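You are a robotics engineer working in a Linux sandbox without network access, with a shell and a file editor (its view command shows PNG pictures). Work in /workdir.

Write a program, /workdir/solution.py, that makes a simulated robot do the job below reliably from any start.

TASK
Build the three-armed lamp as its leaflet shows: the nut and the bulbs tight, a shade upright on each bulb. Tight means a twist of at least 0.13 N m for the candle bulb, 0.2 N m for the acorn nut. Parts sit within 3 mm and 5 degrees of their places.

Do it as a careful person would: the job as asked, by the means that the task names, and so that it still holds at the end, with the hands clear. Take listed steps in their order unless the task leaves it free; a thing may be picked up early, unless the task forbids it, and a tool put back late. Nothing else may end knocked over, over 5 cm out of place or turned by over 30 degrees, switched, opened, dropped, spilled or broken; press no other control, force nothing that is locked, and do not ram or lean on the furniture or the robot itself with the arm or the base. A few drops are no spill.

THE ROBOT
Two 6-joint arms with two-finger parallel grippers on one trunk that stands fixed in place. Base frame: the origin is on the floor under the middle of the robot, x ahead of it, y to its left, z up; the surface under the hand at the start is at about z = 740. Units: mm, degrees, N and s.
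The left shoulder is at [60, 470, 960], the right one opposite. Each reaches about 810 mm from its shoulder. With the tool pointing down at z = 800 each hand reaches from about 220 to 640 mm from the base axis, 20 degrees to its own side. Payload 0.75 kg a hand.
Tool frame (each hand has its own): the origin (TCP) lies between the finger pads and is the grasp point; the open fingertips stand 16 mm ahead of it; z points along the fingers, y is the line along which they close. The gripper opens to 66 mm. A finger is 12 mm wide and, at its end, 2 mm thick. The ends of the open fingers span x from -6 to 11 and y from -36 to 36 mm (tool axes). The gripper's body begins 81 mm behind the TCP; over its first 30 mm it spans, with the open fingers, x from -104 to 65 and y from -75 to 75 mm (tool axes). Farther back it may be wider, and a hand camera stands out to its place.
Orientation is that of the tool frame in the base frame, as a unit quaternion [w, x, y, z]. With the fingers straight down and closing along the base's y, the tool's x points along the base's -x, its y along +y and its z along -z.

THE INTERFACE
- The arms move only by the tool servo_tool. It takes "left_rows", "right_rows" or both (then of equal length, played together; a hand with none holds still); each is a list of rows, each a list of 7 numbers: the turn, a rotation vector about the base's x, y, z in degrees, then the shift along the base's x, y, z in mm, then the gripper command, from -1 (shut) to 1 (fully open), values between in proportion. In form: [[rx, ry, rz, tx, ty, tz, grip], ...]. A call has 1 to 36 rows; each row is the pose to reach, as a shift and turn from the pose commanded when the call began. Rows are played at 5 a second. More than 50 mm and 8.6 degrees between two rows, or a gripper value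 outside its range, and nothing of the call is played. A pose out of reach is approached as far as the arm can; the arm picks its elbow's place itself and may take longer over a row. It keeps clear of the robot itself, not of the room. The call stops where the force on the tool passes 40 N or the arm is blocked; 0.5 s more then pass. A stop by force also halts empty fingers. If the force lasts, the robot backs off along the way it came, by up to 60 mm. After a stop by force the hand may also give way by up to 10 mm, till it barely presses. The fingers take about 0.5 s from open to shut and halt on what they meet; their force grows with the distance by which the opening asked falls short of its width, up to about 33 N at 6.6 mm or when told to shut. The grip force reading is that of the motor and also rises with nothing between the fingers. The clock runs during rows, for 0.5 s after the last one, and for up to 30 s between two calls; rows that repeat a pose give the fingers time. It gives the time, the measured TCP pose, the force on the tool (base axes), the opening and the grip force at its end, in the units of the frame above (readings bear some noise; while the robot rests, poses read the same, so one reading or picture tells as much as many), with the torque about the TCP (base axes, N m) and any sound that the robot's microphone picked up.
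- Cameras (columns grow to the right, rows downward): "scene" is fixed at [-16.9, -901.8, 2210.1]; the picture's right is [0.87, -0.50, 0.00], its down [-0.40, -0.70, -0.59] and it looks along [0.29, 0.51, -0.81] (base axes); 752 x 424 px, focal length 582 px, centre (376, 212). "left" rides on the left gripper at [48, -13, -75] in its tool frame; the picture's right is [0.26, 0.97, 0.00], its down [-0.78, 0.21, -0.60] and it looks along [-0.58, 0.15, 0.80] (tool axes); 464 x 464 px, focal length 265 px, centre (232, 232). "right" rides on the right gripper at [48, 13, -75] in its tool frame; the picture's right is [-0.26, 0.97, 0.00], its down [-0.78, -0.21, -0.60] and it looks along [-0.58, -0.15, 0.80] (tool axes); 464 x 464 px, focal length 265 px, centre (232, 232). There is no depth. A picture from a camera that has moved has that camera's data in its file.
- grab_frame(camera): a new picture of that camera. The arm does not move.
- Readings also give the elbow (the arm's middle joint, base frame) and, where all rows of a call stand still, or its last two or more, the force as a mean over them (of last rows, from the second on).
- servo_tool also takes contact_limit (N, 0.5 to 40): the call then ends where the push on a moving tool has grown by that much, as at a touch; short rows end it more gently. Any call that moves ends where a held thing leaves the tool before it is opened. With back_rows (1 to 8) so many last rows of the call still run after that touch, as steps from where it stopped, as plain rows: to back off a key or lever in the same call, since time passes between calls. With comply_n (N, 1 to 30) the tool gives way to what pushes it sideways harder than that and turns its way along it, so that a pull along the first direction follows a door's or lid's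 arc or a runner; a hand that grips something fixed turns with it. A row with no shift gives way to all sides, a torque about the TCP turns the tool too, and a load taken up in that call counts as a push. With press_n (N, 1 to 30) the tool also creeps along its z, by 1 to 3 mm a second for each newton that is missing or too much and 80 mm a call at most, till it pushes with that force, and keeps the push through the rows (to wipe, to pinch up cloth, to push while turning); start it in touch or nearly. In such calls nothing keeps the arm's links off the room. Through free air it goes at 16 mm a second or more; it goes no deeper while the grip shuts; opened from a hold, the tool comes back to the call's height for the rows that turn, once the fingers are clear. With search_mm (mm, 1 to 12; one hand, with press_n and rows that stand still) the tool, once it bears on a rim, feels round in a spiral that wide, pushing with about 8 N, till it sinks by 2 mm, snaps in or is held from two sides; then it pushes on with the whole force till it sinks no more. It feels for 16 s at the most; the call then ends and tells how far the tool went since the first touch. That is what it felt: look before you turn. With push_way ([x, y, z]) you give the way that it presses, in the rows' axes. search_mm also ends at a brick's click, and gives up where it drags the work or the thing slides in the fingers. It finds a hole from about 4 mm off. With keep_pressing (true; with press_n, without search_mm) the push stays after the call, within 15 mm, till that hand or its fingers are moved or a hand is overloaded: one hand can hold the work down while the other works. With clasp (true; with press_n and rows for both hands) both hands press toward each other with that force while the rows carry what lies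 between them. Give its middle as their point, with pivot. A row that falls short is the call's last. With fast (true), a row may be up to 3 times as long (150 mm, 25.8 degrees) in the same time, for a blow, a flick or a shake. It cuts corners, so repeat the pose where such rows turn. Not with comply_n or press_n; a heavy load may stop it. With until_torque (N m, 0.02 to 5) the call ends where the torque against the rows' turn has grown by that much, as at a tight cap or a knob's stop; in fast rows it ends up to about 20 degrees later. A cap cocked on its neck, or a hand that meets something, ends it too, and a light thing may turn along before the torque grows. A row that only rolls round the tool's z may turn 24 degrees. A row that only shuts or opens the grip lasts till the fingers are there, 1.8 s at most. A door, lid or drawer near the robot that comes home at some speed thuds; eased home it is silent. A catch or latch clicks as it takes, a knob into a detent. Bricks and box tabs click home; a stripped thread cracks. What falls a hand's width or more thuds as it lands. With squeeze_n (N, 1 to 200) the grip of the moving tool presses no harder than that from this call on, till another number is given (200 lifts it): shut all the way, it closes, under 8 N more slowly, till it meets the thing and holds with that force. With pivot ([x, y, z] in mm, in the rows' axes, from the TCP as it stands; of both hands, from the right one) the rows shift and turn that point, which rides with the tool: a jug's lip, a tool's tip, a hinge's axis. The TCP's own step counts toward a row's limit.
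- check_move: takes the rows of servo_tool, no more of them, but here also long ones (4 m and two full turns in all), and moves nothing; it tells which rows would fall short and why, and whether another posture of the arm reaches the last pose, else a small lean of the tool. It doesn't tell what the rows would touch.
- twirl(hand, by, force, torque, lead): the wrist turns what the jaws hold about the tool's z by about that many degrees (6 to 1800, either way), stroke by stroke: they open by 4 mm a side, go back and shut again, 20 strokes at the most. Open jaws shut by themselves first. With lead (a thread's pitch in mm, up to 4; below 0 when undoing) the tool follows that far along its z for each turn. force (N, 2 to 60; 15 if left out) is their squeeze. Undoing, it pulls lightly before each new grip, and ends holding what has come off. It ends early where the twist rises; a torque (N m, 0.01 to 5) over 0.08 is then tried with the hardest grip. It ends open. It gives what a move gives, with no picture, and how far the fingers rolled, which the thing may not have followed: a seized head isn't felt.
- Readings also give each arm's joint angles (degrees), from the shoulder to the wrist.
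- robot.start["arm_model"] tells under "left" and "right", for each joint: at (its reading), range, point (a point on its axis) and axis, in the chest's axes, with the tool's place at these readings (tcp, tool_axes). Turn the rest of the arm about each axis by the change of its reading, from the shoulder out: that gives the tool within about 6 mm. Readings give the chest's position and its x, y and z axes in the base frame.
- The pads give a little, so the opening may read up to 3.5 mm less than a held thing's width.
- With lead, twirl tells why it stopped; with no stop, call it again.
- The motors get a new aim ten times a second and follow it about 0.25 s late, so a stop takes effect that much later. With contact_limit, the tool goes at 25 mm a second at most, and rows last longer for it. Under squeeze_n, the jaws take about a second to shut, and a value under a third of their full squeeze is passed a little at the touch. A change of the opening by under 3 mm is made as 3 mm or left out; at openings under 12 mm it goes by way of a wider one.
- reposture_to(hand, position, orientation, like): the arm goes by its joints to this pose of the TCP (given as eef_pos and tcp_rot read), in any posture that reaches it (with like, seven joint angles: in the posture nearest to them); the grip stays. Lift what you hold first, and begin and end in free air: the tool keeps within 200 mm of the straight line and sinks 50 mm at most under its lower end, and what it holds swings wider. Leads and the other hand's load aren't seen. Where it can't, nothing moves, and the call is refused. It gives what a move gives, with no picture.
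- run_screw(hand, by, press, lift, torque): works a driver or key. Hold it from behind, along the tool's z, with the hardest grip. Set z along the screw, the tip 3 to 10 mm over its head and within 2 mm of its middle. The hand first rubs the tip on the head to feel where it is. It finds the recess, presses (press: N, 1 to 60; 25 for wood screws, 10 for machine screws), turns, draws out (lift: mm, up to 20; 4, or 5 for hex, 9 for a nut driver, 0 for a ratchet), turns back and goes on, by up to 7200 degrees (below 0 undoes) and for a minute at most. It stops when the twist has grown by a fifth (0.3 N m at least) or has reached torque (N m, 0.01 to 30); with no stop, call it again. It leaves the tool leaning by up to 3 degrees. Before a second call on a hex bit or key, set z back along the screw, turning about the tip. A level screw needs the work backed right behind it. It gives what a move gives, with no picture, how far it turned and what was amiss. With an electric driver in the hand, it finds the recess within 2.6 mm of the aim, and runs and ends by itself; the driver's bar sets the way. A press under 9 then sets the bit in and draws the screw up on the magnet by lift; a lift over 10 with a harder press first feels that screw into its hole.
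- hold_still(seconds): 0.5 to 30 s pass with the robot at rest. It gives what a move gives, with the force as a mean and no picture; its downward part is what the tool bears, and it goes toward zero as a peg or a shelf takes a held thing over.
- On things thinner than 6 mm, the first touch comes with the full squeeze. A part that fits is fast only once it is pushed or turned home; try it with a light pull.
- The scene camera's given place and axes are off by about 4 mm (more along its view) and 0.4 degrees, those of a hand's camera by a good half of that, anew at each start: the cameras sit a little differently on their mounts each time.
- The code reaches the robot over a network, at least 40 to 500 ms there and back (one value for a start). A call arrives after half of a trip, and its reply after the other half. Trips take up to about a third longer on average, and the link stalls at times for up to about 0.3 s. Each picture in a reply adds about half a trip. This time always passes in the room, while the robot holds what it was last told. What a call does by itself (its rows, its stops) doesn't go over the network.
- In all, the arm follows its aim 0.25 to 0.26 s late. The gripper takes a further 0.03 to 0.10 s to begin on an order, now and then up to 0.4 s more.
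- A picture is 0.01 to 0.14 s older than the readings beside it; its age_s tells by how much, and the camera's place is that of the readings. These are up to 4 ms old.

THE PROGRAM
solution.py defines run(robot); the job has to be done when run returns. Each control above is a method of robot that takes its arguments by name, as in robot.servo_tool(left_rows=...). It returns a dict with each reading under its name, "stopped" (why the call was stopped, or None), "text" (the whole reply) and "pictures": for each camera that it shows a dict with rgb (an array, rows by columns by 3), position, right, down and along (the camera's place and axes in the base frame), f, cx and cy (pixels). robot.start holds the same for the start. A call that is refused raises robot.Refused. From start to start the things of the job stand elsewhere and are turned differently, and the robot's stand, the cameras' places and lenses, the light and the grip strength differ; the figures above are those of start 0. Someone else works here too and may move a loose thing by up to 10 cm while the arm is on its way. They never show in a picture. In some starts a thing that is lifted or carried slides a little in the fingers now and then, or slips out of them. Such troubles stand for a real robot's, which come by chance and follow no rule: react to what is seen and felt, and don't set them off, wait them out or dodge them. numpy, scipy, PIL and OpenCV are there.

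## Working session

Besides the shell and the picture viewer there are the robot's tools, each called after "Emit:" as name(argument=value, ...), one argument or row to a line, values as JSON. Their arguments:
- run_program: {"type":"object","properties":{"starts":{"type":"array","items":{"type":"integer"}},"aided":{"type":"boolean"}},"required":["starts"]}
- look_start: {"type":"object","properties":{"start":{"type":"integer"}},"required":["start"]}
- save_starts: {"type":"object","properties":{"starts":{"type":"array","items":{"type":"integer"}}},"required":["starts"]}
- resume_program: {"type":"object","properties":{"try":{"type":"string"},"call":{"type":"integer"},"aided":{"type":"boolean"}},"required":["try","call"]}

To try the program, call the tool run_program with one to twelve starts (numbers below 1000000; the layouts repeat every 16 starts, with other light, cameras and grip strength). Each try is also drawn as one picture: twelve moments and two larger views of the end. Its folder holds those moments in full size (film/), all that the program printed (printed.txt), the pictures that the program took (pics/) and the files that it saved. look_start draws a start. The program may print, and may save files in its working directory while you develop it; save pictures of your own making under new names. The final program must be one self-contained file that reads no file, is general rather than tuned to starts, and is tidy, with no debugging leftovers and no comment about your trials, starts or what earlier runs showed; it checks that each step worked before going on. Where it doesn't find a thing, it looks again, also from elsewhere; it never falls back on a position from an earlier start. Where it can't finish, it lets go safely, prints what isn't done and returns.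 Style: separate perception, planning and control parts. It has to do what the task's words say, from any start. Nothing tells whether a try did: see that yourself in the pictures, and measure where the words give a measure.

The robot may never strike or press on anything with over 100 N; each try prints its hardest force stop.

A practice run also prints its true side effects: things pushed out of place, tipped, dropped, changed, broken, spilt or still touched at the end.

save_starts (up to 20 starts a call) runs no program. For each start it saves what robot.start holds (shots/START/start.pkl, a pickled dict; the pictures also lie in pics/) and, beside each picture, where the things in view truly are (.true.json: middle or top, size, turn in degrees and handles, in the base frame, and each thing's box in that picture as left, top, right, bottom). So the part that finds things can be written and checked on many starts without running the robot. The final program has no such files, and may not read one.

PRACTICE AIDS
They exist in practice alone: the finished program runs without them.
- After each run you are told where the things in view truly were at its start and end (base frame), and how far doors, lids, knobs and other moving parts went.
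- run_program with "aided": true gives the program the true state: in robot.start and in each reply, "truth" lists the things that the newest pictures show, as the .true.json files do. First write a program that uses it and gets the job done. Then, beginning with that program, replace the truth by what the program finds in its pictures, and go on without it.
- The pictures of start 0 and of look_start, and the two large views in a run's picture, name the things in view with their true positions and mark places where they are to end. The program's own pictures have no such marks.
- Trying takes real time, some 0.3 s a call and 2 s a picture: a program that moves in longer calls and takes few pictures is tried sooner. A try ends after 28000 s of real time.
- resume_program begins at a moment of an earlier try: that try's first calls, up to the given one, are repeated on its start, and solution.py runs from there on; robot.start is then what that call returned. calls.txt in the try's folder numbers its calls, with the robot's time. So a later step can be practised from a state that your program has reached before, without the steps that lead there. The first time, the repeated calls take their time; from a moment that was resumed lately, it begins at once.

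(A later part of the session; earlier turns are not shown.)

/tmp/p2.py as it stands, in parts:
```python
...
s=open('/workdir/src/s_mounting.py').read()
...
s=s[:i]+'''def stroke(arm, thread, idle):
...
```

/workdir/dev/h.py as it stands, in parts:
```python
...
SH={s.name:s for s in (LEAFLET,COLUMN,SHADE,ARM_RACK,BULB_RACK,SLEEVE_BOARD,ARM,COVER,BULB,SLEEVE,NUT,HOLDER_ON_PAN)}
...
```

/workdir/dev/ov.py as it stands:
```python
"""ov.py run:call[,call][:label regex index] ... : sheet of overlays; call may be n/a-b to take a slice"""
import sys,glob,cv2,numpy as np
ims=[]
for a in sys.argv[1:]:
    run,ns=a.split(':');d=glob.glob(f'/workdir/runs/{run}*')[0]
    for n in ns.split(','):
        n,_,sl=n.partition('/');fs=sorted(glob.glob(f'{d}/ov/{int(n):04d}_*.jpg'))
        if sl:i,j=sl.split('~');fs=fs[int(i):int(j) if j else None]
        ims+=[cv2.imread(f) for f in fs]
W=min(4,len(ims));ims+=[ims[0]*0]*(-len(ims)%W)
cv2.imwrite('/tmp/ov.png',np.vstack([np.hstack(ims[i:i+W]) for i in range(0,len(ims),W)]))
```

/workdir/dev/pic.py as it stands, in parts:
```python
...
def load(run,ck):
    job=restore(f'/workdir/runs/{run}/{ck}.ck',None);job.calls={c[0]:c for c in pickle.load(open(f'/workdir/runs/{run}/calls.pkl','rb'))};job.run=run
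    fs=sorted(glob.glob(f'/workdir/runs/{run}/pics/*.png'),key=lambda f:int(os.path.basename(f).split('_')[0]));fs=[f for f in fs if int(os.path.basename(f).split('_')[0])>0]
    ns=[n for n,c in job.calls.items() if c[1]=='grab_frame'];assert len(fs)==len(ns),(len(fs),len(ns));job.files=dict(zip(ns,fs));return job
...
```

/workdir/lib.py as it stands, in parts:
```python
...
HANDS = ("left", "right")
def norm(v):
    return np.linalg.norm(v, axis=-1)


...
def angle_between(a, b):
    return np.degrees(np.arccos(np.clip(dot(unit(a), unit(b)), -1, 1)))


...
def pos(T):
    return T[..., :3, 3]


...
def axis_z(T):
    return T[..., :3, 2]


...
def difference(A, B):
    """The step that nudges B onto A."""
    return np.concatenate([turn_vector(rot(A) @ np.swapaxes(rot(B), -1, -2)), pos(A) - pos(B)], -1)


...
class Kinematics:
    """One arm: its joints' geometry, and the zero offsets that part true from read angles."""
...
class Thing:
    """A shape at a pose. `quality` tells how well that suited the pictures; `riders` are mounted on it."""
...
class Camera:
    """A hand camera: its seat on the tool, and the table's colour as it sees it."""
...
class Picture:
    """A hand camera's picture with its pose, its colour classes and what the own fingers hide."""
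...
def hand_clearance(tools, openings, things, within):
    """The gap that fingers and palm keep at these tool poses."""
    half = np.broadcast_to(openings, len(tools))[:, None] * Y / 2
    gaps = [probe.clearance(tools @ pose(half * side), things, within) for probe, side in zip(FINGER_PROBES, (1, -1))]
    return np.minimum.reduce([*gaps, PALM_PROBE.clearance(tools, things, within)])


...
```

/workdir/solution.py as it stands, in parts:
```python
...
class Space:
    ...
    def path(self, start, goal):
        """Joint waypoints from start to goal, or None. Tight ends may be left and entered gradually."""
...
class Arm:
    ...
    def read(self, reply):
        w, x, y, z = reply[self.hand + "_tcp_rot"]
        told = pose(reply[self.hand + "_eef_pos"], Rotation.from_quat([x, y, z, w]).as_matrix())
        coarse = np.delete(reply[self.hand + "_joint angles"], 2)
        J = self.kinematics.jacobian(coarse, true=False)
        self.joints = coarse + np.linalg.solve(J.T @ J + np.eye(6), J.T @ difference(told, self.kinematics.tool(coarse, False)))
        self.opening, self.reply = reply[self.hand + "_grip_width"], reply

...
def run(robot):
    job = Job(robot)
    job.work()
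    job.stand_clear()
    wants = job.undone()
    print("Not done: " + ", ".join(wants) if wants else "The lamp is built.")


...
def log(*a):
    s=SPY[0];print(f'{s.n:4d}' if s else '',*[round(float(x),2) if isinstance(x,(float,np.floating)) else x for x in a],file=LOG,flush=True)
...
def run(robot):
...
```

```bash
cd /workdir && cat src/d_pictures.py | sed -n 1,200p; cat dev/ck.py
```

```text
# ======================================================================================
# Perception: pictures, and where they were taken from
# ======================================================================================

def blur(image, sigma):
    return cv2.GaussianBlur(image, (0, 0), sigma)


def sample(image, uv):
    uv = uv.astype(np.float32)
    flat = uv.reshape(-1, uv.shape[-2], 2)
    values = cv2.remap(image, flat[..., 0], flat[..., 1], cv2.INTER_LINEAR, borderMode=cv2.BORDER_REPLICATE)
    return values.reshape(uv.shape[:-1] + image.shape[2:])


def flattened(image, H, shape):
    return cv2.warpPerspective(image, H, shape[::-1], flags=cv2.INTER_LINEAR | cv2.WARP_INVERSE_MAP)


def ramp(values, zero, one):
    return np.clip((values - zero) / (one - zero), 0, 1)


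def log_colour(rgb, sigma):
    """Log blue and red against green, and log green."""
    logs = np.log(blur(rgb.astype(np.float32), sigma) + 4)
    return logs[..., 2] - logs[..., 1], logs[..., 0] - logs[..., 1], logs[..., 1]


class Camera:
    """A hand camera: its seat on the tool, and the table's colour as it sees it."""

    def __init__(self, hand, kinematics):
        side = 1 if hand == "left" else -1
        axes = frame([-0.5755, 0.1542 * side, 0.8032], [-0.7758, 0.2079 * side, -0.5958])
        self.hand, self.kinematics = hand, kinematics
        self.nominal = pose([47.6, -12.7 * side, -75.3], axes)
        self.mount = self.nominal.copy()
        self.colours = []

    def place(self, joints):
        return self.kinematics.tool(joints) @ self.mount

    def table_colour(self, rgb):
        blue, red, light = log_colour(rgb[::3, ::3], 0.7)
        table = (blue > 0.1) & (blue > red) & (light > 3.9)
        if table.mean() > 0.15 or table.any() and not self.colours:
            self.colours.append([np.median(channel[table]) for channel in (blue, red, light)])
        return np.median(self.colours, 0)


class Picture:
    """A hand camera's picture with its pose, its colour classes and what the own fingers hide."""

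    def __init__(self, camera, data, joints, opening):
        self.camera, self.rgb, self.opening = camera, data["rgb"], opening
        self.focal, self.centre = data["f"], np.array([data["cx"], data["cy"]]) - 0.5
        self.size = np.array(self.rgb.shape[1::-1])
        told = pose(data["position"], frame(data["along"], data["down"]))
        self.joints = camera.kinematics.solve(told @ inverse(camera.nominal), true=False)
        if np.isnan(self.joints).any():
            self.joints = joints
        self.T = camera.place(self.joints)
        self.colour = blur(self.rgb.astype(np.float32), 0.6)
        self.classes = self._classify(camera.table_colour(self.rgb))
        self.fingers = self._finger_mask()

    @property
    def tool(self):
        return self.T @ inverse(self.camera.mount)

    def _classify(self, table):
        """For each material a layer that tells, from 0 to 255, how well each pixel's colour suits it."""
        blue, red, light = (channel - level for channel, level in zip(log_colour(self.rgb, 0.8), table))
        warm = red + blue / 3
        pale = ramp(blue, -0.09, -0.15) * ramp(blue, -0.68, -0.52) * ramp(red, 0.26, 0.16)
        layers = {BRASS: ramp(blue, -0.52, -0.72) * ramp(red, 0.7, 0.5) * ramp(light, -1.6, -1.1),
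                  DARK: pale * ramp(light - blue, -0.05, -0.4),
                  WHITE: pale * ramp(light + blue, -1.3, -0.7) * ramp(light - 2 * blue, 0.0, 0.25) * ramp(warm, -0.055, -0.09),
                  RED: ramp(red, 0.25, 0.45) * ramp(blue, -0.55, -0.35),
                  WOOD: pale * ramp(blue, -0.26, -0.34) * ramp(warm, -0.11, -0.08),
                  CLOTH: ramp(blue, -0.17, -0.10) * ramp(red, 0.16, 0.08) * ramp(light, -1.4, -1.0),
                  TRIM: ramp(blue, -0.28, -0.42) * ramp(blue, -0.95, -0.78) * ramp(red, 0.04, 0.12) * ramp(red, 0.52, 0.36)}
        return np.array([layers[material] * 255 for material in COLOURS], np.uint8)

    def _finger_mask(self):
        mask = np.zeros(self.rgb.shape[:2], np.uint8)
        for finger in fingers(pose(), self.opening):
            local = apply(inverse(self.camera.mount) @ finger.T, finger.shape.pieces[0].hull.points)
            uv = local[:, :2] / np.maximum(local[:, 2:], 4) * self.focal + self.centre
            cv2.fillConvexPoly(mask, cv2.convexHull(np.round(uv).astype(np.int32)), 1)
        return cv2.dilate(mask, np.ones((9, 9), np.uint8)) > 0

    def project(self, points):
        """Pixels and depths."""
        local = (points - pos(self.T)) @ rot(self.T)
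        return local[..., :2] / np.maximum(local[..., 2:], 1) * self.focal + self.centre, local[..., 2]

    def sees(self, points, margin=3):
        """Pixels of the points, and whether they are in the picture and clear of the fingers."""
        uv, depth = self.project(points)
        inside = (depth > 15) & (uv > margin).all(-1) & (uv < self.size - 1 - margin).all(-1)
        pixels = np.clip(uv + 0.5, 0, self.size - 1).astype(np.intp)
        return pixels, inside & ~self.fingers[pixels[..., 1], pixels[..., 0]]

    def cover(self, things):
        """For each material, the pixels on which the things have it, hidden or not."""
        layers = np.zeros(self.classes.shape, np.uint8)
        for thing in things:
            uv, depth = self.project(apply(thing.T, thing.shape.points))
            radii = (0.7 * thing.shape.gap * self.focal / np.maximum(depth, 30) + 1.5).astype(int)
            near = (depth > 30) & (np.abs(uv - self.centre).max(1) < self.centre[0] + radii)
            for (u, v), radius, material in zip(uv[near].round().astype(int).tolist(), radii[near].tolist(), thing.shape.materials[near]):
                cv2.circle(layers[material], (u, v), radius, 1, -1)
        return layers

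    def plan_view(self, corner, cell, shape):
        """The map from the cells of a level grid (rows along x) to pixels, and the cells' depths."""
        lens = np.array([[self.focal, 0, self.centre[0]], [0, self.focal, self.centre[1]], [0, 0, 1]])
        H = lens @ rot(self.T).T @ np.column_stack([Y * cell, X * cell, corner - pos(self.T)])
        return H, (H[2, 0] * np.arange(shape[1]) + H[2, 1] * np.arange(shape[0])[:, None] + H[2, 2]).astype(np.float32)

    def rays(self, uv):
        return np.concatenate([(uv - self.centre) / self.focal, np.ones(uv.shape[:-1] + (1,))], -1) @ rot(self.T).T

    def on_level(self, uv, height=TABLE_Z):
        rays = self.rays(uv)
        return pos(self.T) + rays * ((height - self.T[2, 3]) / rays[..., 2:])


class Grain:
    """The table's colour grain seen from straight above; it ties pictures to each other."""

    CORNER = np.array([150.0, -780.0])
    EXTENT = np.array([870.0, 1560.0])

    def __init__(self, cell, values, weights):
        self.cell, self.values, self.weights = cell, values, weights

    @classmethod
    def of(cls, picture, cell):
        shape = tuple((cls.EXTENT / cell).astype(int))
        H, depth = picture.plan_view(np.append(cls.CORNER, TABLE_Z), cell, shape)
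        table = (picture.classes[CLOTH] > 127) & (picture.colour[..., 2] < 250) & (picture.colour[..., 1] > 35)
        table = cv2.erode(cv2.morphologyEx(table.astype(np.uint8), cv2.MORPH_CLOSE, np.ones((3, 3))), np.ones((9, 9)))
        footprint = np.maximum(depth ** 2 / np.float32(picture.focal * (picture.T[2, 3] - TABLE_Z)), 0.8)
        mask = ((flattened(table.astype(np.float32), H, shape) > 0.99) & (depth > 10) & (footprint < 3.4)).astype(np.float32)
        tint = flattened(log_colour(picture.rgb, 0.9)[0], H, shape) * mask
        fine, coarse = (blur(tint, s) / (blur(mask, s) + 1e-4) for s in (1.0, 4.7))
        return cls(cell, (fine - coarse) * mask, mask / footprint ** 2)

    @classmethod
    def merged(cls, grains):
        weights = sum(g.weights for g in grains)
        return cls(grains[0].cell, sum(g.values * g.weights for g in grains) / (weights + 1e-6), weights)

    def matches(self, other, reach, half=13, step=17):
        """Pairs of table points, here and in the other grain, that look alike."""
        both = ((self.weights > 0) & (other.weights > 0)).astype(np.float32)
        if both[::8, ::8].sum() < 20:
            return np.zeros((0, 2, 3))
        r = int(np.ceil(reach / self.cell))
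        wide = np.pad(other.values, r + half)
        filled = cv2.boxFilter(both, -1, (2 * half + 1,) * 2, borderType=cv2.BORDER_CONSTANT)
        pairs = []
        for i, j in np.argwhere(filled[half:-half:step, half:-half:step] > 0.72) * step + half:
            patch = self.values[i - half:i + half + 1, j - half:j + half + 1]
            C = cv2.matchTemplate(wide[i:i + 2 * (r + half) + 1, j:j + 2 * (r + half) + 1], patch, cv2.TM_CCORR_NORMED)
            a, b = np.unravel_index(C.argmax(), C.shape)
            if C[a, b] < 0.6 or min(a, b) == 0 or max(a, b) == 2 * r:
                continue
            N = C[a - 1:a + 2, b - 1:b + 2].astype(float)
            skew = (N[0, 2] + N[2, 0] - N[0, 0] - N[2, 2]) / 4
            curve = np.array([[2 * N[1, 1] - N[0, 1] - N[2, 1], skew], [skew, 2 * N[1, 1] - N[1, 0] - N[1, 2]]])
            if np.linalg.eigvalsh(curve)[0] > 0.004:
                peak = np.linalg.solve(curve, [(N[2, 1] - N[0, 1]) / 2, (N[1, 2] - N[1, 0]) / 2])
                pairs.append([[i, j], np.array([i + a - r, j + b - r]) + peak])
        flat = np.reshape(pairs, (-1, 2, 2)) * self.cell + self.CORNER
        return np.concatenate([flat, np.full(flat.shape[:2] + (1,), TABLE_Z)], -1)


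def ground_jacobian(picture, points):
    """How the table points under fixed pixels move with the camera's step."""
    levers = points - pos(picture.T)
    J = motion_jacobian(levers)
    return J[:, :2] - (levers[:, :2] / levers[:, 2:])[:, :, None] * J[:, 2:]


class Calibration:
    """Finds the joints' zero offsets and the cameras' seats from pictures that share table grain."""

    PRIOR = np.array([1.0, 1.0, 1.0, 2.5, 4.0, 3.0, 0.3, 0.3, 0.3, 1.8, 1.8, 1.8])
    PLAY = np.array([0.07, 0.07, 0.07, 0.35, 0.35, 0.35])

    def __init__(self, cameras):
        self.cameras = cameras
        self.values = np.zeros((2, 12))
        self.grain = None
import os;os.chdir('/tmp')
exec(open('/workdir/lib.py').read()+open('/workdir/dev/h.py').read())
```

```bash
cd /workdir && cat src/c_parts.py; sed -n '/^def rated/,/^def find/p' src/f_finding.py
```

```text
# ======================================================================================
# The lamp's parts, the fixtures on the table, and the robot's own shape
# ======================================================================================

SOCKETS = pose(R=about(Z, [0, 120, 240])) @ pose([20, 0, 94.7])
HOLDER = pose([90, 0, 8.1])

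COLUMN = Shape("column", [
    Turned(BRASS, [(0, 0), (69.5, 0), (69.5, 6.7), (45.8, 12), (24.9, 17.5), (19, 22), (11.15, 34.2), (16.1, 46.5),
                   (15.6, 50.4), (11, 58.9), (30.9, 67.8), (30.9, 70.75), (10.95, 70.75), (10.95, 94.7), (3.9, 94.7),
                   (3.9, 132), (0, 132)]),
    *(Turned(BRASS, [(0, -24), (9.04, -24), (9.04, 0), (6.26, 0), (5.3, -2), (5.3, -22), (0, -22)], socket, (0, 0))
      for socket in SOCKETS)])

ARM = Shape("arm", [
    Turned(BRASS, [(0, -20.4), (4.3, -20.4), (5.05, -19.5), (5.05, 0), (0, 0)], square=(0, 0)),
    block(BRASS, [-6.55, -6.56, 0], [15.5, 6.56, 13.7]),
    Tube(BRASS, [(15.5, 6.9), (28.2, 6.9), (35.4, 2.2), (43.2, -18.8), (51.8, -26.5), (81.2, -26.7), (90.2, -16.5),
                 (90, 1.7)], 4.23),
    Turned(BRASS, [(0, -6.4), (5, -6.4), (23, -2.5), (23, 0), (0, 0)], HOLDER),
    Turned(DARK, [(0, 0), (10.34, 0), (10.34, 48), (7.2, 48), (7.2, 30), (0, 30)], HOLDER)], gap=5.0)

COVER = Shape("cover", [
    Turned(BRASS, [(4.46, 0), (25.8, 0), (25.8, 9.1), (17.5, 12.5), (6.2, 15.9), (4.46, 15.9), (4.46, 0)])], True, 5.0)

NUT = Shape("nut", [
    Turned(BRASS, [(0, 14), (4.33, 14), (4.33, 0), (10.6, 0), (12.3, 4), (12.2, 17.9), (8.4, 27), (1.75, 35.85),
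                   (0, 35.85)])], True, 4.0)

SLEEVE = Shape("sleeve", [Turned(WHITE, [(10.73, 0), (14, 0), (14, 47.8), (10.73, 47.8), (10.73, 0)])], True, 5.0, 2.2)

BULB = Shape("bulb", [
    Turned(WHITE, [(0, 0), (3.6, 0), (6.7, 3), (6.7, 16.7), (10.9, 22), (15.6, 31), (17.67, 42), (16.66, 53),
                   (12.7, 68), (6.5, 82), (2.8, 87.7), (0, 89)])], True, 5.0)

SHADE = Shape("shade", [
    Turned(RED, [(48, 2.5), (50, 2.5), (27.9, 72.5), (25.9, 72.5)]), ring(TRIM, 50.2, 1.6, 1.6), ring(TRIM, 26.6, 73.6, 1.6),
    ring(BRASS, 11.9, 59.4, 1.1), ring(BRASS, 19.1, 30, 1.1)], True, 8.0, 1.2)
SPOKE = np.array([[13, 0, 60.5], [25.5, 0, 72.5]])

HOLDER_ON_PAN = Shape("holder", [Turned(piece.material, piece.profile) for piece in ARM.pieces[3:]], True, 5.0)

ARM_RACK = Shape("arm rack", [
    block(WOOD, [-72, -99.6, 0], [71.5, 99.6, 15]), block(WOOD, [-61.8, -99.6, 15], [-34.2, 99.6, 29.4]),
    *(Turned(WOOD, [(0, 29.4), (14.1, 29.4), (14.1, 53.6), (5.5, 53.6), (5.5, 32), (0, 32)], pose([-48, y, 0]), (0, 0))
      for y in (-66, 0, 66))], gap=12.0)

BULB_RACK = Shape("bulb rack", [block(WOOD, [-94.7, -30, 0], [94.7, 30, 21.5])], gap=10.0)

SLEEVE_BOARD = Shape("sleeve board", [
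    block(WOOD, [-84.5, -25, 0], [84.5, 25, 11]),
    *(Turned(WOOD, [(0, 11), (8.1, 11), (8.1, 25.6), (0, 25.6)], pose([x, 0, 0])) for x in (-58, 0, 58))], gap=10.0)

LEAFLET = Shape("leaflet", [
    block(WHITE, [0, -209.5, 0], [3, 209.5, 297], pose([0, 0, 3.6], about(Y, 30))),
    block(WHITE, [0, -209.5, 0], [220, 209.5, 3])], gap=25.0)

FINGER_CORNERS = np.array([(x, y, z) for z, xs, ys in [(16, (-2.5, 8.5), (0, 2.5)), (-47, (-22, 29), (0, 17)),
                                                      (-68, (-20, 25), (0, 22))] for x in xs for y in ys], float)
FINGERS = [Shape("finger", [Hull(DARK, FINGER_CORNERS * [1, side, 1])], gap=7.0) for side in (1, -1)]
PALM = Shape("palm", [
    box(DARK, (-22, 26), (-75, 75), (-68, -128)), box(DARK, (-32, 26), (-28, 28), (-128, -200)),
    box(DARK, (-110, -60), (-22, 22), (-92, -140)), box(DARK, (-70, -22), (-14, 14), (-110, -152)),
    box(DARK, (26, 66), (-27, 27), (-73, -108))], gap=13.0)
LINK = Shape("link", [Tube(DARK, [(0, 0), (0, 300)], 36)], gap=30.0)
BOUNDS = Shape("the robot's trunk, and the room beyond the table", [
    box(DARK, (-200, 180), (-620, 620), (500, 832)), box(DARK, (880, 1100), (-900, 900), (500, 1600)),
    *(box(DARK, (-20, 125), (400 * side, 540 * side), (832, 1010)) for side in (1, -1)),
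    *(box(DARK, (-400, 900), (795 * side, 1100 * side), (500, 1600)) for side in (1, -1))], gap=400.0)


def fingers(tool, opening):
    return [Thing(shape, tool @ pose(Y * side * opening / 2)) for shape, side in zip(FINGERS, (1, -1))]
def rated(thing, fit, pictures, others):
    """A copy of the thing at a fitted pose, with its quality from edges and colours."""
    thing = thing.at(fit.T)
    thing.quality = fit.share * np.sqrt(colour_match(thing, pictures, others)) * ramp(fit.counts.sum(), 10, 50)
    return thing


def verify(guess, pictures, others):
    """Fit a guess to the pictures that show it best; returns the thing as they have it."""
    shape, views, starts = guess.shape, best_views(guess, pictures), [guess.T]
    if shape is NUT:
        axes = np.vstack([heading(np.arange(0, 360, 45)), Z])
        starts += list(pose(guess.middle, frame(axes, np.cross(axes, [0.1, 0.2, 1]))) @ pose(-shape.middle))
    if shape in (BULB, COVER):
        starts.append(guess.T @ shape.flip)
    if guess.riders:
        starts += list(guess.T @ pose(R=about(Z, [-16, -8, 8, 16])))
    fit = best_fit(guess, starts, views, others, (0.3, 0.3, 8, 8, 8, 0.6) if shape in STANDING else (12, 6))
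    if shape is COLUMN and not guess.riders:
        fit = fit_sockets(Thing(shape, fit.T), views, others)
    thing = rated(guess, fit, views, others)
    if shape is SHADE:
        thing.T = fit_spokes(thing, views)
    if shape is SLEEVE and axis_z(thing.T)[2] < 0:
        thing.T = thing.T @ SLEEVE.flip
    return thing


def overlap(a, b):
    """The share of a's surface that lies in or on b."""
    return float((b.distance(apply(a.T, a.shape.points), 5) < 1).mean())


def is_sure(thing):
    return thing.quality > (0.45 if thing.shape is SHADE or thing.shape in STANDING else 0.6)


def find(shape, count, votes, pictures, known, hints=()):
```

```bash
cd /workdir && cat > dev/replay.py <<'EOF'
"""replay.py run : replays a try offline with its own solution.py and stores what measure_load saw"""
import sys,os,glob,json,pickle,io,contextlib
import numpy as np
from PIL import Image
RUN=sys.argv[1];D=f'/workdir/runs/{RUN}';os.makedirs('/tmp/rp/'+RUN,exist_ok=True);os.chdir('/tmp/rp/'+RUN)
exec(open(D+'/solution.py').read())
REC=pickle.load(open(D+'/calls.pkl','rb'))
fs=sorted(glob.glob(D+'/pics/*.png'),key=lambda f:int(os.path.basename(f).split('_')[0]));fs=[f for f in fs if int(os.path.basename(f).split('_')[0])>0]
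FILES=dict(zip([c[0] for c in REC if c[1]=='grab_frame'],fs))
start=pickle.load(open(glob.glob('/workdir/shots/%s/start.pkl'%RUN.split('start')[1])[0],'rb'))
class End(BaseException):pass
class Fake:
    Refused=RuntimeError
    def __init__(s):s.start=start;s.k=0
    def __getattr__(s,name):
        def f(**kw):
            if s.k>=len(REC):raise End
            n,k,a,o=REC[s.k];s.k+=1
            if k!=name:print('diverged at',n,k,name,file=sys.stderr);raise End
            o=dict(o,text='out of reach' if n in OOR else '')
            if k=='grab_frame':
                d=json.load(open(FILES[n][:-3]+'json'));d['rgb']=np.array(Image.open(FILES[n]).convert('RGB'));o['pictures']={kw['camera']:d}
            return o
        return f
OOR={int(l.split()[0]) for l in open(D+'/log.txt') if ' call ' in l and 'out of reach' in l}
DATA=[];_ml=measure_load;mark=lambda j:None;overlay=lambda *a,**k:None
def plain(t):return t.shape.name,t.T,[plain(r) for r in t.riders]
def measure_load(cell,arm):
    T0=arm.load.T.copy();things=[plain(t) for t in cell.things];tool=arm.tool;e=None;snaps=[];_s=cell.snap
    cell.snap=lambda a:(snaps.append(_s(a)),snaps[-1])[1]
    try:return _ml(cell,arm)
    finally:
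        del cell.snap
        DATA.append(dict(n=SPY[0].n,shape=arm.load.shape.name,T0=T0,T=arm.load.T.copy(),things=things,tool=tool,opening=arm.opening,caller=sys._getframe(1).f_code.co_name,source=id(arm.source),
            pics=[dict(file=FILES[SPY[0].n-1+i],T=p.T,joints=p.joints,opening=p.opening,hand=p.camera.hand,mount=p.camera.mount,colour=np.median(p.camera.colours,0)) for i,p in enumerate(snaps)]))
try:run(Fake())
except End:pass
pickle.dump(DATA,open(f'/workdir/dev/loads_{RUN}.pkl','wb'));print(RUN,len(DATA),SPY[0].n,len(REC))
EOF
ls shots | tr '\n' ' '; head -c 600 runs/026_start141/calls.txt; ls runs/026_start141/pics | head -8
```

```text
0 1 10 11 12 13 14 15 2 3 4 5 6 7 8 9 1 1.0 s reposture_to
2 3.7 s servo_tool
3 4.2 s grab_frame
4 5.6 s reposture_to
5 8.8 s servo_tool
6 9.2 s grab_frame
7 12.5 s servo_tool
8 12.9 s grab_frame
9 16.3 s servo_tool
10 16.7 s grab_frame
11 21.0 s servo_tool
12 21.4 s grab_frame
13 25.6 s servo_tool
14 26.0 s grab_frame
15 29.8 s servo_tool
16 30.2 s grab_frame
17 34.0 s servo_tool
18 34.4 s grab_frame
19 37.7 s servo_tool
20 38.1 s grab_frame
21 41.3 s servo_tool
22 41.8 s grab_frame
23 46.2 s servo_tool
24 46.7 s grab_frame
25 51.1 s servo_tool
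26 51.5 s grab_frame
27 58.7 s servo_tool
28 59.1 s grab_frame
29 66.3 s servo_tool
30000_left.json
000_left.png
000_right.json
000_right.png
000_scene.json
000_scene.png
003_left.json
003_left.png
```

Emit:
save_starts(
  starts=[137,139,141,142,143,147,129,130,131,132,134,136],
)

```text
shots/137: start.pkl, pics/000_scene.true.json, pics/000_right.true.json, pics/000_left.true.json
shots/139: start.pkl, pics/000_scene.true.json, pics/000_right.true.json, pics/000_left.true.json
shots/141: start.pkl, pics/000_scene.true.json, pics/000_right.true.json, pics/000_left.true.json
shots/142: start.pkl, pics/000_scene.true.json, pics/000_right.true.json, pics/000_left.true.json
shots/143: start.pkl, pics/000_scene.true.json, pics/000_right.true.json, pics/000_left.true.json
shots/147: start.pkl, pics/000_scene.true.json, pics/000_right.true.json, pics/000_left.true.json
shots/129: start.pkl, pics/000_scene.true.json, pics/000_right.true.json, pics/000_left.true.json
shots/130: start.pkl, pics/000_scene.true.json, pics/000_right.true.json, pics/000_left.true.json
shots/131: start.pkl, pics/000_scene.true.json, pics/000_right.true.json, pics/000_left.true.json
shots/132: start.pkl, pics/000_scene.true.json, pics/000_right.true.json, pics/000_left.true.json
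shots/134: start.pkl, pics/000_scene.true.json, pics/000_right.true.json, pics/000_left.true.json
shots/136: start.pkl, pics/000_scene.true.json, pics/000_right.true.json, pics/000_left.true.json
```

```bash
cd /workdir && export OMP_NUM_THREADS=1 OPENBLAS_NUM_THREADS=1; ls runs | grep -E '^02[56]_' | xargs -P 2 -n 1 python dev/replay.py 2>&1 | grep -v -E "Trying|lamp is|Not done" | cut -c1-200
```

```text
Still running in the background as job /tmp/bash_jobs.1000/1ef1027ebdf6 (pid 9365).
```

```bash
cd /workdir && cat /tmp/bash_jobs.1000/1ef1027ebdf6/stdout; cat > dev/ld.py <<'EOF'
exec(open('/workdir/dev/ck.py').read())
import json,glob
from PIL import Image
ALL=[]
for f in sorted(glob.glob('/workdir/dev/loads_*.pkl')):
    for d in pickle.load(open(f,'rb')):d['run']=f[19:-4];ALL.append(d)
KIN={h:Kinematics(h) for h in HANDS}
def thing(p):
    t=Thing(SH[p[0]],p[1]);t.riders=[thing(r) for r in p[2]];return t
def picture(q):
    cam=Camera(q['hand'],KIN[q['hand']]);cam.mount=q['mount'];cam.table_colour=lambda rgb:q['colour']
    d=json.load(open(q['file'][:-3]+'json'));d['rgb']=np.array(Image.open(q['file']).convert('RGB'))
    p=Picture(cam,d,q['joints'],q['opening']);p.T=q['T'];p.joints=q['joints'];return p
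EOF
cat > /tmp/c.py <<'EOF'
exec(open('/workdir/dev/ld.py').read())
R={}
for d in ALL:
    if d['caller']=='lower':
        g=hand_clearance(d['tool'][None],d['opening'],[thing(t) for t in d['things']],8)[0]
        R.setdefault(d['shape'],[]).append((round(float(g),1),d['run'][-3:],d['n']))
for k,v in R.items():print(k,len(v),sorted(v)[:9])
EOF
python /tmp/c.py
```

```text
025_start129 63 1088 1088
025_start130 48 888 888
025_start132 59 1088 1088
025_start131 48 1183 1183
025_start134 53 929 929
025_start136 55 1104 1104
026_start137 58 1020 1020
026_start139 66 1054 1054
026_start141 85 1264 1264
026_start142 48 920 920
026_start143 68 1216 1216
026_start147 62 1273 1273
arm 43 [(-1.4, '139', 143), (-1.0, '129', 126), (-0.9, '141', 401), (-0.8, '139', 111), (-0.5, '130', 181), (-0.5, '136', 167), (-0.5, '141', 158), (-0.2, '131', 160), (-0.2, '134', 130)]
cover 12 [(1.3, '139', 296), (1.9, '134', 240), (2.8, '142', 278), (2.9, '136', 228), (3.5, '147', 411), (3.8, '132', 334), (4.7, '141', 430), (4.8, '137', 355), (5.1, '130', 261)]
nut 14 [(-3.8, '147', 521), (7.1, '134', 272), (7.5, '129', 313), (7.5, '137', 390), (8.0, '130', 295), (8.0, '131', 326), (8.0, '132', 371), (8.0, '132', 475), (8.0, '136', 269)]
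sleeve 37 [(0.7, '134', 412), (1.4, '129', 546), (1.7, '130', 428), (1.7, '132', 635), (1.7, '134', 457), (1.7, '141', 695), (1.9, '129', 579), (1.9, '131', 486), (1.9, '136', 674)]
bulb 36 [(-5.0, '129', 666), (8.0, '129', 775), (8.0, '129', 869), (8.0, '130', 518), (8.0, '130', 617), (8.0, '130', 711), (8.0, '131', 552), (8.0, '131', 651), (8.0, '131', 745)]
shade 37 [(8.0, '129', 973), (8.0, '129', 1005), (8.0, '129', 1042), (8.0, '129', 1068), (8.0, '130', 806), (8.0, '130', 837), (8.0, '130', 868), (8.0, '131', 842), (8.0, '131', 875)]
```

```bash
cd /workdir && cat >> dev/ld.py <<'EOF'
GROUPS=[]
for d in ALL:
    if d['caller']!='line_up':GROUPS.append([]);continue
    if not GROUPS or GROUPS[-1] and (GROUPS[-1][-1]['run'],GROUPS[-1][-1]['source'])!=(d['run'],d['source']) or GROUPS[-1] and d['n']-GROUPS[-1][-1]['n']>14:GROUPS.append([])
    GROUPS[-1].append(d)
GROUPS=[g for g in GROUPS if g]
def gap(shape,A,B):
    s=SH[shape];return (float(angle_between(axis_z(A),axis_z(B)) if s.round else norm(difference(A,B)[:3])),float(norm(pos(A)-pos(B))))
EOF
cat > /tmp/c.py <<'EOF'
exec(open('/workdir/dev/ld.py').read())
for sh in ('arm','cover','nut','sleeve','bulb','shade'):
    G=[g for g in GROUPS if g[0]['shape']==sh];J=np.array([gap(sh,d['T0'],d['T']) for g in G for d in g[1:]]);F=np.array([gap(sh,g[0]['T0'],g[0]['T']) for g in G])
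    print(sh,len(G),'iters',np.bincount([len(g) for g in G]),'later jumps p50/90',np.percentile(J,[50,90],axis=0).T.round(1).tolist(),'first',np.percentile(F,[50,90],axis=0).T.round(1).tolist())
    for g in G:
        j=[gap(sh,d['T0'],d['T']) for d in g]
        if any(a>4 or b>4 for a,b in j[1:]):print('    ',GROUPS.index(g) if 0 else [k for k,x in enumerate(GROUPS) if x is g][0],g[0]['run'],g[0]['n'],' '.join(f'{a:.0f}/{b:.0f}' for a,b in j))
EOF
python /tmp/c.py
```

```text
arm 43 iters [ 0  0 25 14  2  2] later jumps p50/90 [[0.5, 1.4], [0.4, 1.0]] first [[1.1, 1.9], [1.5, 2.8]]
cover 12 iters [0 0 7 4 0 1] later jumps p50/90 [[0.4, 1.6], [0.2, 0.7]] first [[1.0, 1.6], [1.1, 2.0]]
nut 16 iters [0 0 3 6 3 2 2] later jumps p50/90 [[1.4, 4.9], [0.6, 2.3]] first [[2.8, 8.3], [1.9, 3.0]]
     4 025_start129 297 3/2 5/4 0/1
     129 026_start141 452 12/3 4/5 5/3 4/2 5/2 12/4
     176 026_start147 435 10/2 0/2 1/1 8/2 3/2 9/2
     177 026_start147 499 2/3 3/2 9/2 1/1
sleeve 37 iters [ 0  0 30  4  3] later jumps p50/90 [[0.3, 0.7], [0.3, 0.9]] first [[0.6, 1.4], [1.0, 1.9]]
bulb 39 iters [ 0  1 17 13  5  1  2] later jumps p50/90 [[0.7, 4.9], [0.8, 4.2]] first [[1.6, 8.2], [2.0, 6.9]]
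     9 025_start129 635 8/7 5/6 6/3 1/2
     10 025_start129 757 10/6 16/8 4/1 1/1
     114 026_start139 567 4/3 5/2 1/1 2/0
     134 026_start141 754 5/4 3/4 6/6 3/2 3/4 6/6
     163 026_start143 604 176/87 3/4 4/6 10/13 11/11 1/0
shade 41 iters [ 0  2 30  8  1] later jumps p50/90 [[0.6, 2.6], [0.8, 2.3]] first [[1.9, 4.4], [4.0, 10.5]]
     43 025_start131 913 3/10 7/8
```

```bash
cd /workdir && python dev/ov.py 026_start141:754/0~2,759/0~2,763/0~2,771/0~2 025_start129:635/0~2,757/0~2 026_start147:442/0~2,446/0~2
```

```text
(no output)
```

View /tmp/ov.png

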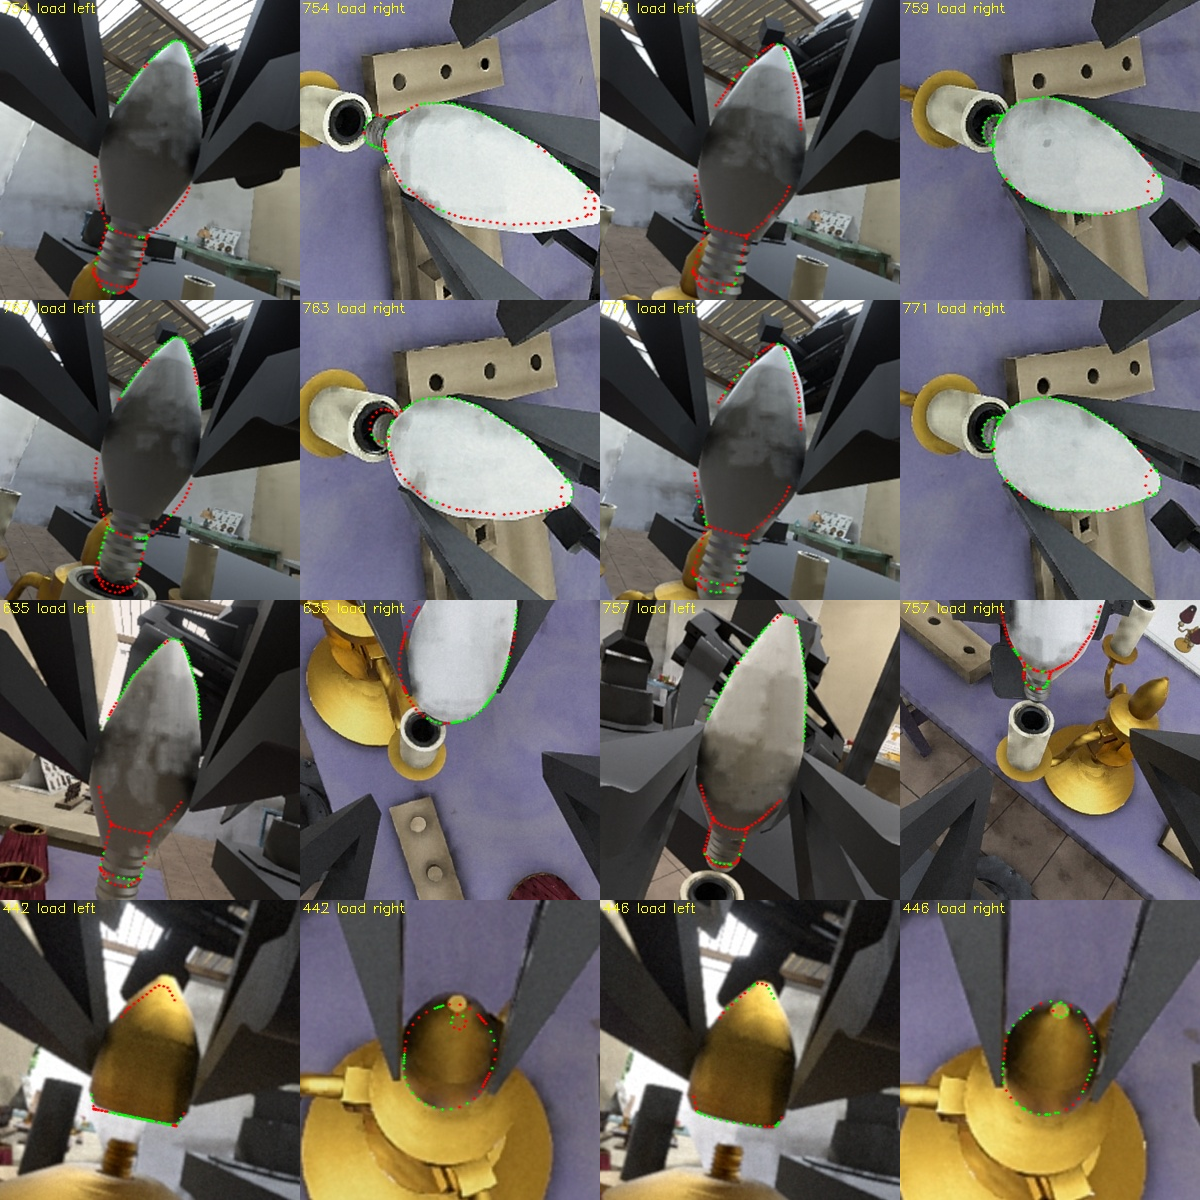

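```bash
cd /workdir && sed -n '1,125p' src/b_shapes.py; sed -n '200,271p' src/d_pictures.py
```

```text
# ======================================================================================
# Shapes: distances for clearance and sight lines, edges for matching with pictures
# ======================================================================================

BRASS, DARK, WHITE, RED, WOOD, CLOTH, TRIM = COLOURS = range(7)


def polyline_distance(points, line):
    best = np.full(points.shape[:-1], np.inf)
    for a, b in zip(line[:-1], line[1:]):
        along = np.clip(dot(points - a, b - a) / max(dot(b - a, b - a), 1e-9), 0, 1)
        best = np.minimum(best, norm(points - a - along[..., None] * (b - a)))
    return best


def spread(a, b, gap):
    """Evenly spaced points inside the segment from a to b."""
    count = max(1, round(float(norm(b - a)) / gap))
    return a + np.outer((np.arange(count) + 0.5) / count, b - a)


class Field:
    """A function of the plane, tabulated round an outline and continued outward like a distance."""

    def __init__(self, outline, function):
        self.low, self.high = outline.min(0) - 20, outline.max(0) + 20
        self.cell = max(0.25, (self.high - self.low).max() / 500)
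        axes = [np.arange(a, b + 2 * self.cell, self.cell) for a, b in zip(self.low, self.high)]
        self.values = function(np.stack(np.meshgrid(*axes, indexing="ij"), -1)).astype(np.float32)

    def __call__(self, u, v):
        cu, cv = np.clip(u, self.low[0], self.high[0]), np.clip(v, self.low[1], self.high[1])
        i = ((cu - self.low[0]) / self.cell + 0.5).astype(np.intp)
        j = ((cv - self.low[1]) / self.cell + 0.5).astype(np.intp)
        return np.hypot(self.values[i, j], np.hypot(u - cu, v - cv)) * np.sign(self.values[i, j])


class Turned:
    """A profile of (radius, height) corners, anticlockwise, swept round a z axis.

    With `square` it is swept round a rectangle whose half sides exceed the radius by that pair.
    """

    def __init__(self, material, profile, place=pose(), square=None):
        self.material, self.place, self.square = material, place, square
        self.profile = np.array(profile, float)
        self.field = None
        sides = np.diff(self.profile, axis=0)
        self.normals = unit(np.stack([sides[:, 1], -sides[:, 0]], -1))

    def _signed_distance(self, points):
        mirrored = np.stack([np.abs(points[..., 0]), points[..., 1]], -1)
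        inside = np.zeros(points.shape[:-1], bool)
        for a, b in zip(self.profile, np.roll(self.profile, -1, 0)):
            if a[1] != b[1]:
                crossing = a[0] + (mirrored[..., 1] - a[1]) * (b[0] - a[0]) / (b[1] - a[1])
                inside ^= ((a[1] > mirrored[..., 1]) != (b[1] > mirrored[..., 1])) & (mirrored[..., 0] < crossing)
        return np.maximum(polyline_distance(mirrored, self.profile), 1e-3) * np.where(inside, -1, 1)

    def distance(self, points):
        if self.field is None:
            self.field = Field(self.profile, self._signed_distance)
        p = (points - pos(self.place)) @ rot(self.place)
        if self.square is None:
            return self.field(np.hypot(p[..., 0], p[..., 1]), p[..., 2])
        u, v = np.abs(p[..., 0]) - self.square[0], np.abs(p[..., 1]) - self.square[1]
        return self.field(np.maximum(np.maximum(u, v), 0), p[..., 2])

    def _circle(self, radius, height, gap):
        """Points round the axis, with the level outward direction at each."""
        if self.square is None:
            out = heading(np.linspace(0, 360, max(8, int(6.3 * radius / gap)), endpoint=False))
            return out * radius + Z * height, out
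        half = np.array([radius + self.square[0], radius + self.square[1], 0])
        sides = [(spread((o + np.cross(Z, o)) * half, (o - np.cross(Z, o)) * half, gap), o) for o in (X, Y, -X, -Y)]
        return (np.vstack([p for p, _ in sides]) + Z * height,
                np.vstack([np.tile(o, (len(p), 1)) for p, o in sides]))

    def surface(self, gap):
        """Points on the surface, and its normals there."""
        points, normals = [], []
        for a, b, n in zip(self.profile[:-1], self.profile[1:], self.normals):
            for radius, height in spread(a, b, gap):
                circle, out = self._circle(radius, height, gap)
                points.append(circle)
                normals.append(out * n[0] + Z * n[1])
        return apply(self.place, np.vstack(points)), np.vstack(normals) @ rot(self.place).T

    def edges(self, eye, gap):
        """Rows of point, tangent and the normals of the two faces, for the edges seen from the eye."""
        eye = (eye - pos(self.place)) @ rot(self.place)
        rows = [np.zeros((0, 4, 3))]
        closed = np.allclose(self.profile[0], self.profile[-1])
        for k in range(0 if closed else 1, len(self.profile) - 1):
            before, after = self.normals[k - 1], self.normals[k]
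            circle, out = self._circle(*self.profile[k], gap)
            n1, n2 = out * before[0] + Z * before[1], out * after[0] + Z * after[1]
            shown = (dot(before, after) < 0.85) | (dot(eye - circle, n1) * dot(eye - circle, n2) < 0)
            rows.append(np.stack([circle, np.cross(Z, out), n1, n2], 1)[shown])
        for a, b, n in zip(self.profile[:-1], self.profile[1:], self.normals):
            if n[0] > 0.05:
                rows += self._lengthwise_edges(a, b, n, eye, gap)
        rows = np.vstack(rows) @ rot(self.place).T
        rows[:, 0] += pos(self.place)
        return rows

    def _lengthwise_edges(self, a, b, n, eye, gap):
        if self.square is None:
            cosine = (dot(a, n) - eye[2] * n[1]) / max(norm(eye[:2]) * n[0], 1e-9)
            if abs(cosine) >= 0.98:
                return []
            outs = heading(azimuth(eye) + np.degrees(np.arccos(cosine)) * np.array([1, -1]))
            lines = [(o * a[0], o * b[0], o, o) for o in outs]
        else:
            extra = np.array([*self.square, 0])
            lines = [((o + t) * (a[0] + extra), (o + t) * (b[0] + extra), o, t) for o in (X, -X) for t in (Y, -Y)]
        rows = []
        for start, end, o1, o2 in lines:
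            start, end = start + Z * a[1], end + Z * b[1]
            rest = [unit(end - start), o1 * n[0] + Z * n[1], o2 * n[0] + Z * n[1]]
            rows.append(np.array([[point, *rest] for point in spread(start, end, gap)]))
        return rows

        self.grain = None

    def _adopt(self):
        for hand, values in zip(HANDS, self.values):
            camera = self.cameras[hand]
            camera.kinematics.offsets = values[:6].copy()
            camera.mount = nudged(camera.nominal, values[6:])

    def _prediction(self, picture):
        """The camera's pose by the joints, and how it changes with that hand's twelve values."""
        camera, steps = picture.camera, np.eye(6) * 0.01
        T = camera.place(picture.joints)
        varied = [camera.place(picture.joints + steps), camera.kinematics.tool(picture.joints) @ nudged(camera.mount, steps)]
        return T, difference(np.concatenate(varied), T).T / 0.01

    def _adjust(self, pictures, links, noise):
        count = 24 + 6 * len(pictures)
        for round_ in range(9):
            H, g = np.zeros((count, count)), np.zeros(count)
            H[:24, :24] = np.diag(np.tile(self.PRIOR, 2) ** -2.0)
            g[:24] = H[:24, :24] @ self.values.ravel()

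            def add(columns, J, residuals, weights):
                H[np.ix_(columns, columns)] += J.T @ (J * weights[:, None])
                g[columns] += J.T @ (residuals * weights)

            own = [24 + 6 * k + np.arange(6) for k in range(len(pictures))]
            for picture, columns in zip(pictures, own):
                T, J = self._prediction(picture)
                gap = difference(picture.T, T)
                shared = 12 * HANDS.index(picture.camera.hand) + np.arange(12)
                add(np.r_[columns, shared], np.hstack([np.eye(6), -J]), gap, 1 / (self.PLAY ** 2 + gap ** 2 / 6))
            scale = noise * max(1, 8 * 0.55 ** round_)
            for i, j, uv_i, uv_j in links:
                a, b = pictures[i].on_level(uv_i), pictures[j].on_level(uv_j)
                J = np.concatenate([ground_jacobian(pictures[i], (a + b) / 2), -ground_jacobian(pictures[j], (a + b) / 2)], 2)
                weights = 0.5 / (scale ** 2 + norm(a - b) ** 2)
                add(np.r_[own[i], own[j]], J.reshape(-1, 12), (a - b)[:, :2].ravel(), np.repeat(weights, 2))
            step = -np.linalg.solve(H, g)
            self.values += step[:24].reshape(2, 12)
            self._adopt()
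            for picture, columns in zip(pictures, own):
                picture.T = nudged(picture.T, step[columns])
        self.doubt = np.sqrt(np.diag(np.linalg.inv(H))[:24]).reshape(2, 12)

    def solve(self, pictures):
        passes = [(2.6, 65, 4.0), (1.5, 22, 1.5)] * (self.grain is None) + [(1.5, 6, 0.7), (1.5, 4, 0.6)]
        for cell, reach, noise in passes:
            grains = [Grain.of(picture, cell) for picture in pictures]
            links = []
            for i, j in itertools.combinations(range(len(pictures)), 2):
                pairs = grains[i].matches(grains[j], reach)
                if len(pairs) >= 3:
                    links.append((i, j, pictures[i].project(pairs[:, 0])[0], pictures[j].project(pairs[:, 1])[0]))
            self._adjust(pictures, links, noise)
        self.grain = Grain.merged([Grain.of(picture, 1.5) for picture in pictures])

    def register(self, picture):
        """Refine a picture's pose against the table's grain; returns how many patches agree."""
        pairs = Grain.of(picture, 1.5).matches(self.grain, 7)
        if len(pairs) < 5:
            return 0
        uv, told = picture.project(pairs[:, 0])[0], picture.T
        for scale in (3, 1.5, 0.8, 0.6, 0.6):
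            gaps = (picture.on_level(uv) - pairs[:, 1])[:, :2]
            J = ground_jacobian(picture, pairs[:, 1]).reshape(-1, 6)
            weights = np.repeat(1 / (scale ** 2 + norm(gaps) ** 2), 2)
            drift = difference(picture.T, told)
            prior = 1 / (2 * self.PLAY ** 2 + drift ** 2 / 6)
            H = J.T @ (J * weights[:, None]) + np.diag(prior)
            picture.T = nudged(picture.T, -np.linalg.solve(H, J.T @ (gaps.ravel() * weights) + prior * drift))
        return int((norm(gaps) < 1.2).sum())
```

```bash
cd /workdir && sed -n '/^class Shape/,$p' src/b_shapes.py; sed -n '/^def colour_match/,/^def rated/p' src/f_finding.py
```

```text
class Shape:
    """A rigid thing made of pieces, with points `gap` apart on its skin.

    `round_` says that a turn about its z axis changes nothing; `wall` is how thin its walls are.
    `flip` turns it end for end.
    """

    def __init__(self, name, pieces, round_=False, gap=7.0, wall=3.5):
        self.name, self.pieces, self.round, self.gap, self.wall = name, pieces, round_, gap, wall
        samples = [piece.surface(gap / 2) for piece in pieces]
        self.points = np.vstack([p for p, _ in samples])
        self.normals = np.vstack([n for _, n in samples])
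        self.materials = np.concatenate([np.full(len(p), piece.material) for (p, _), piece in zip(samples, pieces)])
        self.middle = (self.points.min(0) + self.points.max(0)) / 2
        self.radius = norm(self.points - self.middle).max() + 2
        self.flip = pose(Z * 2 * self.middle[2], about(X, 180))
        outer = np.nonzero(self.distance(self.points + self.normals) > 0)[0]
        kept = outer[thinned(self.points[outer], gap)]
        self.points, self.normals, self.materials = self.points[kept], self.normals[kept], self.materials[kept]

    def distance(self, points):
        return np.minimum.reduce([piece.distance(points) for piece in self.pieces])

    def edges(self, eye, gap):
        """Points, tangents, outward directions, whether each lies on an outline, and materials."""
        parts = [piece.edges(eye, gap) for piece in self.pieces]
        materials = np.concatenate([np.full(len(rows), piece.material) for rows, piece in zip(parts, self.pieces)])
        point, tangent, n1, n2 = np.vstack(parts).transpose(1, 0, 2)
        sight = unit(eye - point)
        facing = np.stack([dot(sight, n1), dot(sight, n2)])
        shown = facing.max(0) > -0.12
        outline = facing.min(0) < 0.08
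        return point[shown], tangent[shown], unit(n1 + n2)[shown], outline[shown], materials[shown]


class Thing:
    """A shape at a pose. `quality` tells how well that suited the pictures; `riders` are mounted on it."""

    def __init__(self, shape, T):
        self.shape, self.T, self.quality, self.riders = shape, T, 1.0, []

    def move_to(self, T):
        for rider in self.riders:
            rider.move_to(T @ inverse(self.T) @ rider.T)
        self.T = T

    def at(self, T):
        """A copy of the thing, with all that it carries, at another pose."""
        copy = Thing(self.shape, T)
        copy.riders = [rider.at(T @ inverse(self.T) @ rider.T) for rider in self.riders]
        return copy

    @property
    def family(self):
        """The thing and all that it carries."""
        return [self] + [thing for rider in self.riders for thing in rider.family]

    @property
    def middle(self):
        return apply(self.T, self.shape.middle[None])[0]

    def edges(self, eye, gap):
        points, tangents, outward, *rest = self.shape.edges((eye - pos(self.T)) @ rot(self.T), gap)
        return apply(self.T, points), tangents @ rot(self.T).T, outward @ rot(self.T).T, *rest

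    def distance(self, points, within):
        """Distances of points from the thing, cut off at `within`."""
        result = np.full(points.shape[:-1], float(within))
        offset = points - self.middle
        near = np.einsum("...i,...i", offset, offset) < (self.shape.radius + within) ** 2
        if near.any():
            result[near] = np.minimum(within, self.shape.distance((points[near] - pos(self.T)) @ rot(self.T)))
        return result
def colour_match(thing, pictures, others=()):
    """The share of a thing's visible surface that has its material's colour in the pictures."""
    total = count = 0.0
    samples = [(apply(part.T, part.shape.points[:150]), part.shape.normals[:150] @ rot(part.T).T, part.shape.materials[:150])
               for part in thing.family]
    points, normals, materials = (np.concatenate(column) for column in zip(*samples))
    for picture in pictures:
        pixels, seen = picture.sees(points)
        seen &= dot(unit(pos(picture.T) - points), normals) > 0.35
        seen[seen] = ~hidden(points[seen], pos(picture.T), [*thing.family, *others])
        total += picture.classes[materials[seen], pixels[seen, 1], pixels[seen, 0]].sum() / 255
        count += seen.sum()
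    return total / max(count, 8)


def rated(thing, fit, pictures, others):
```

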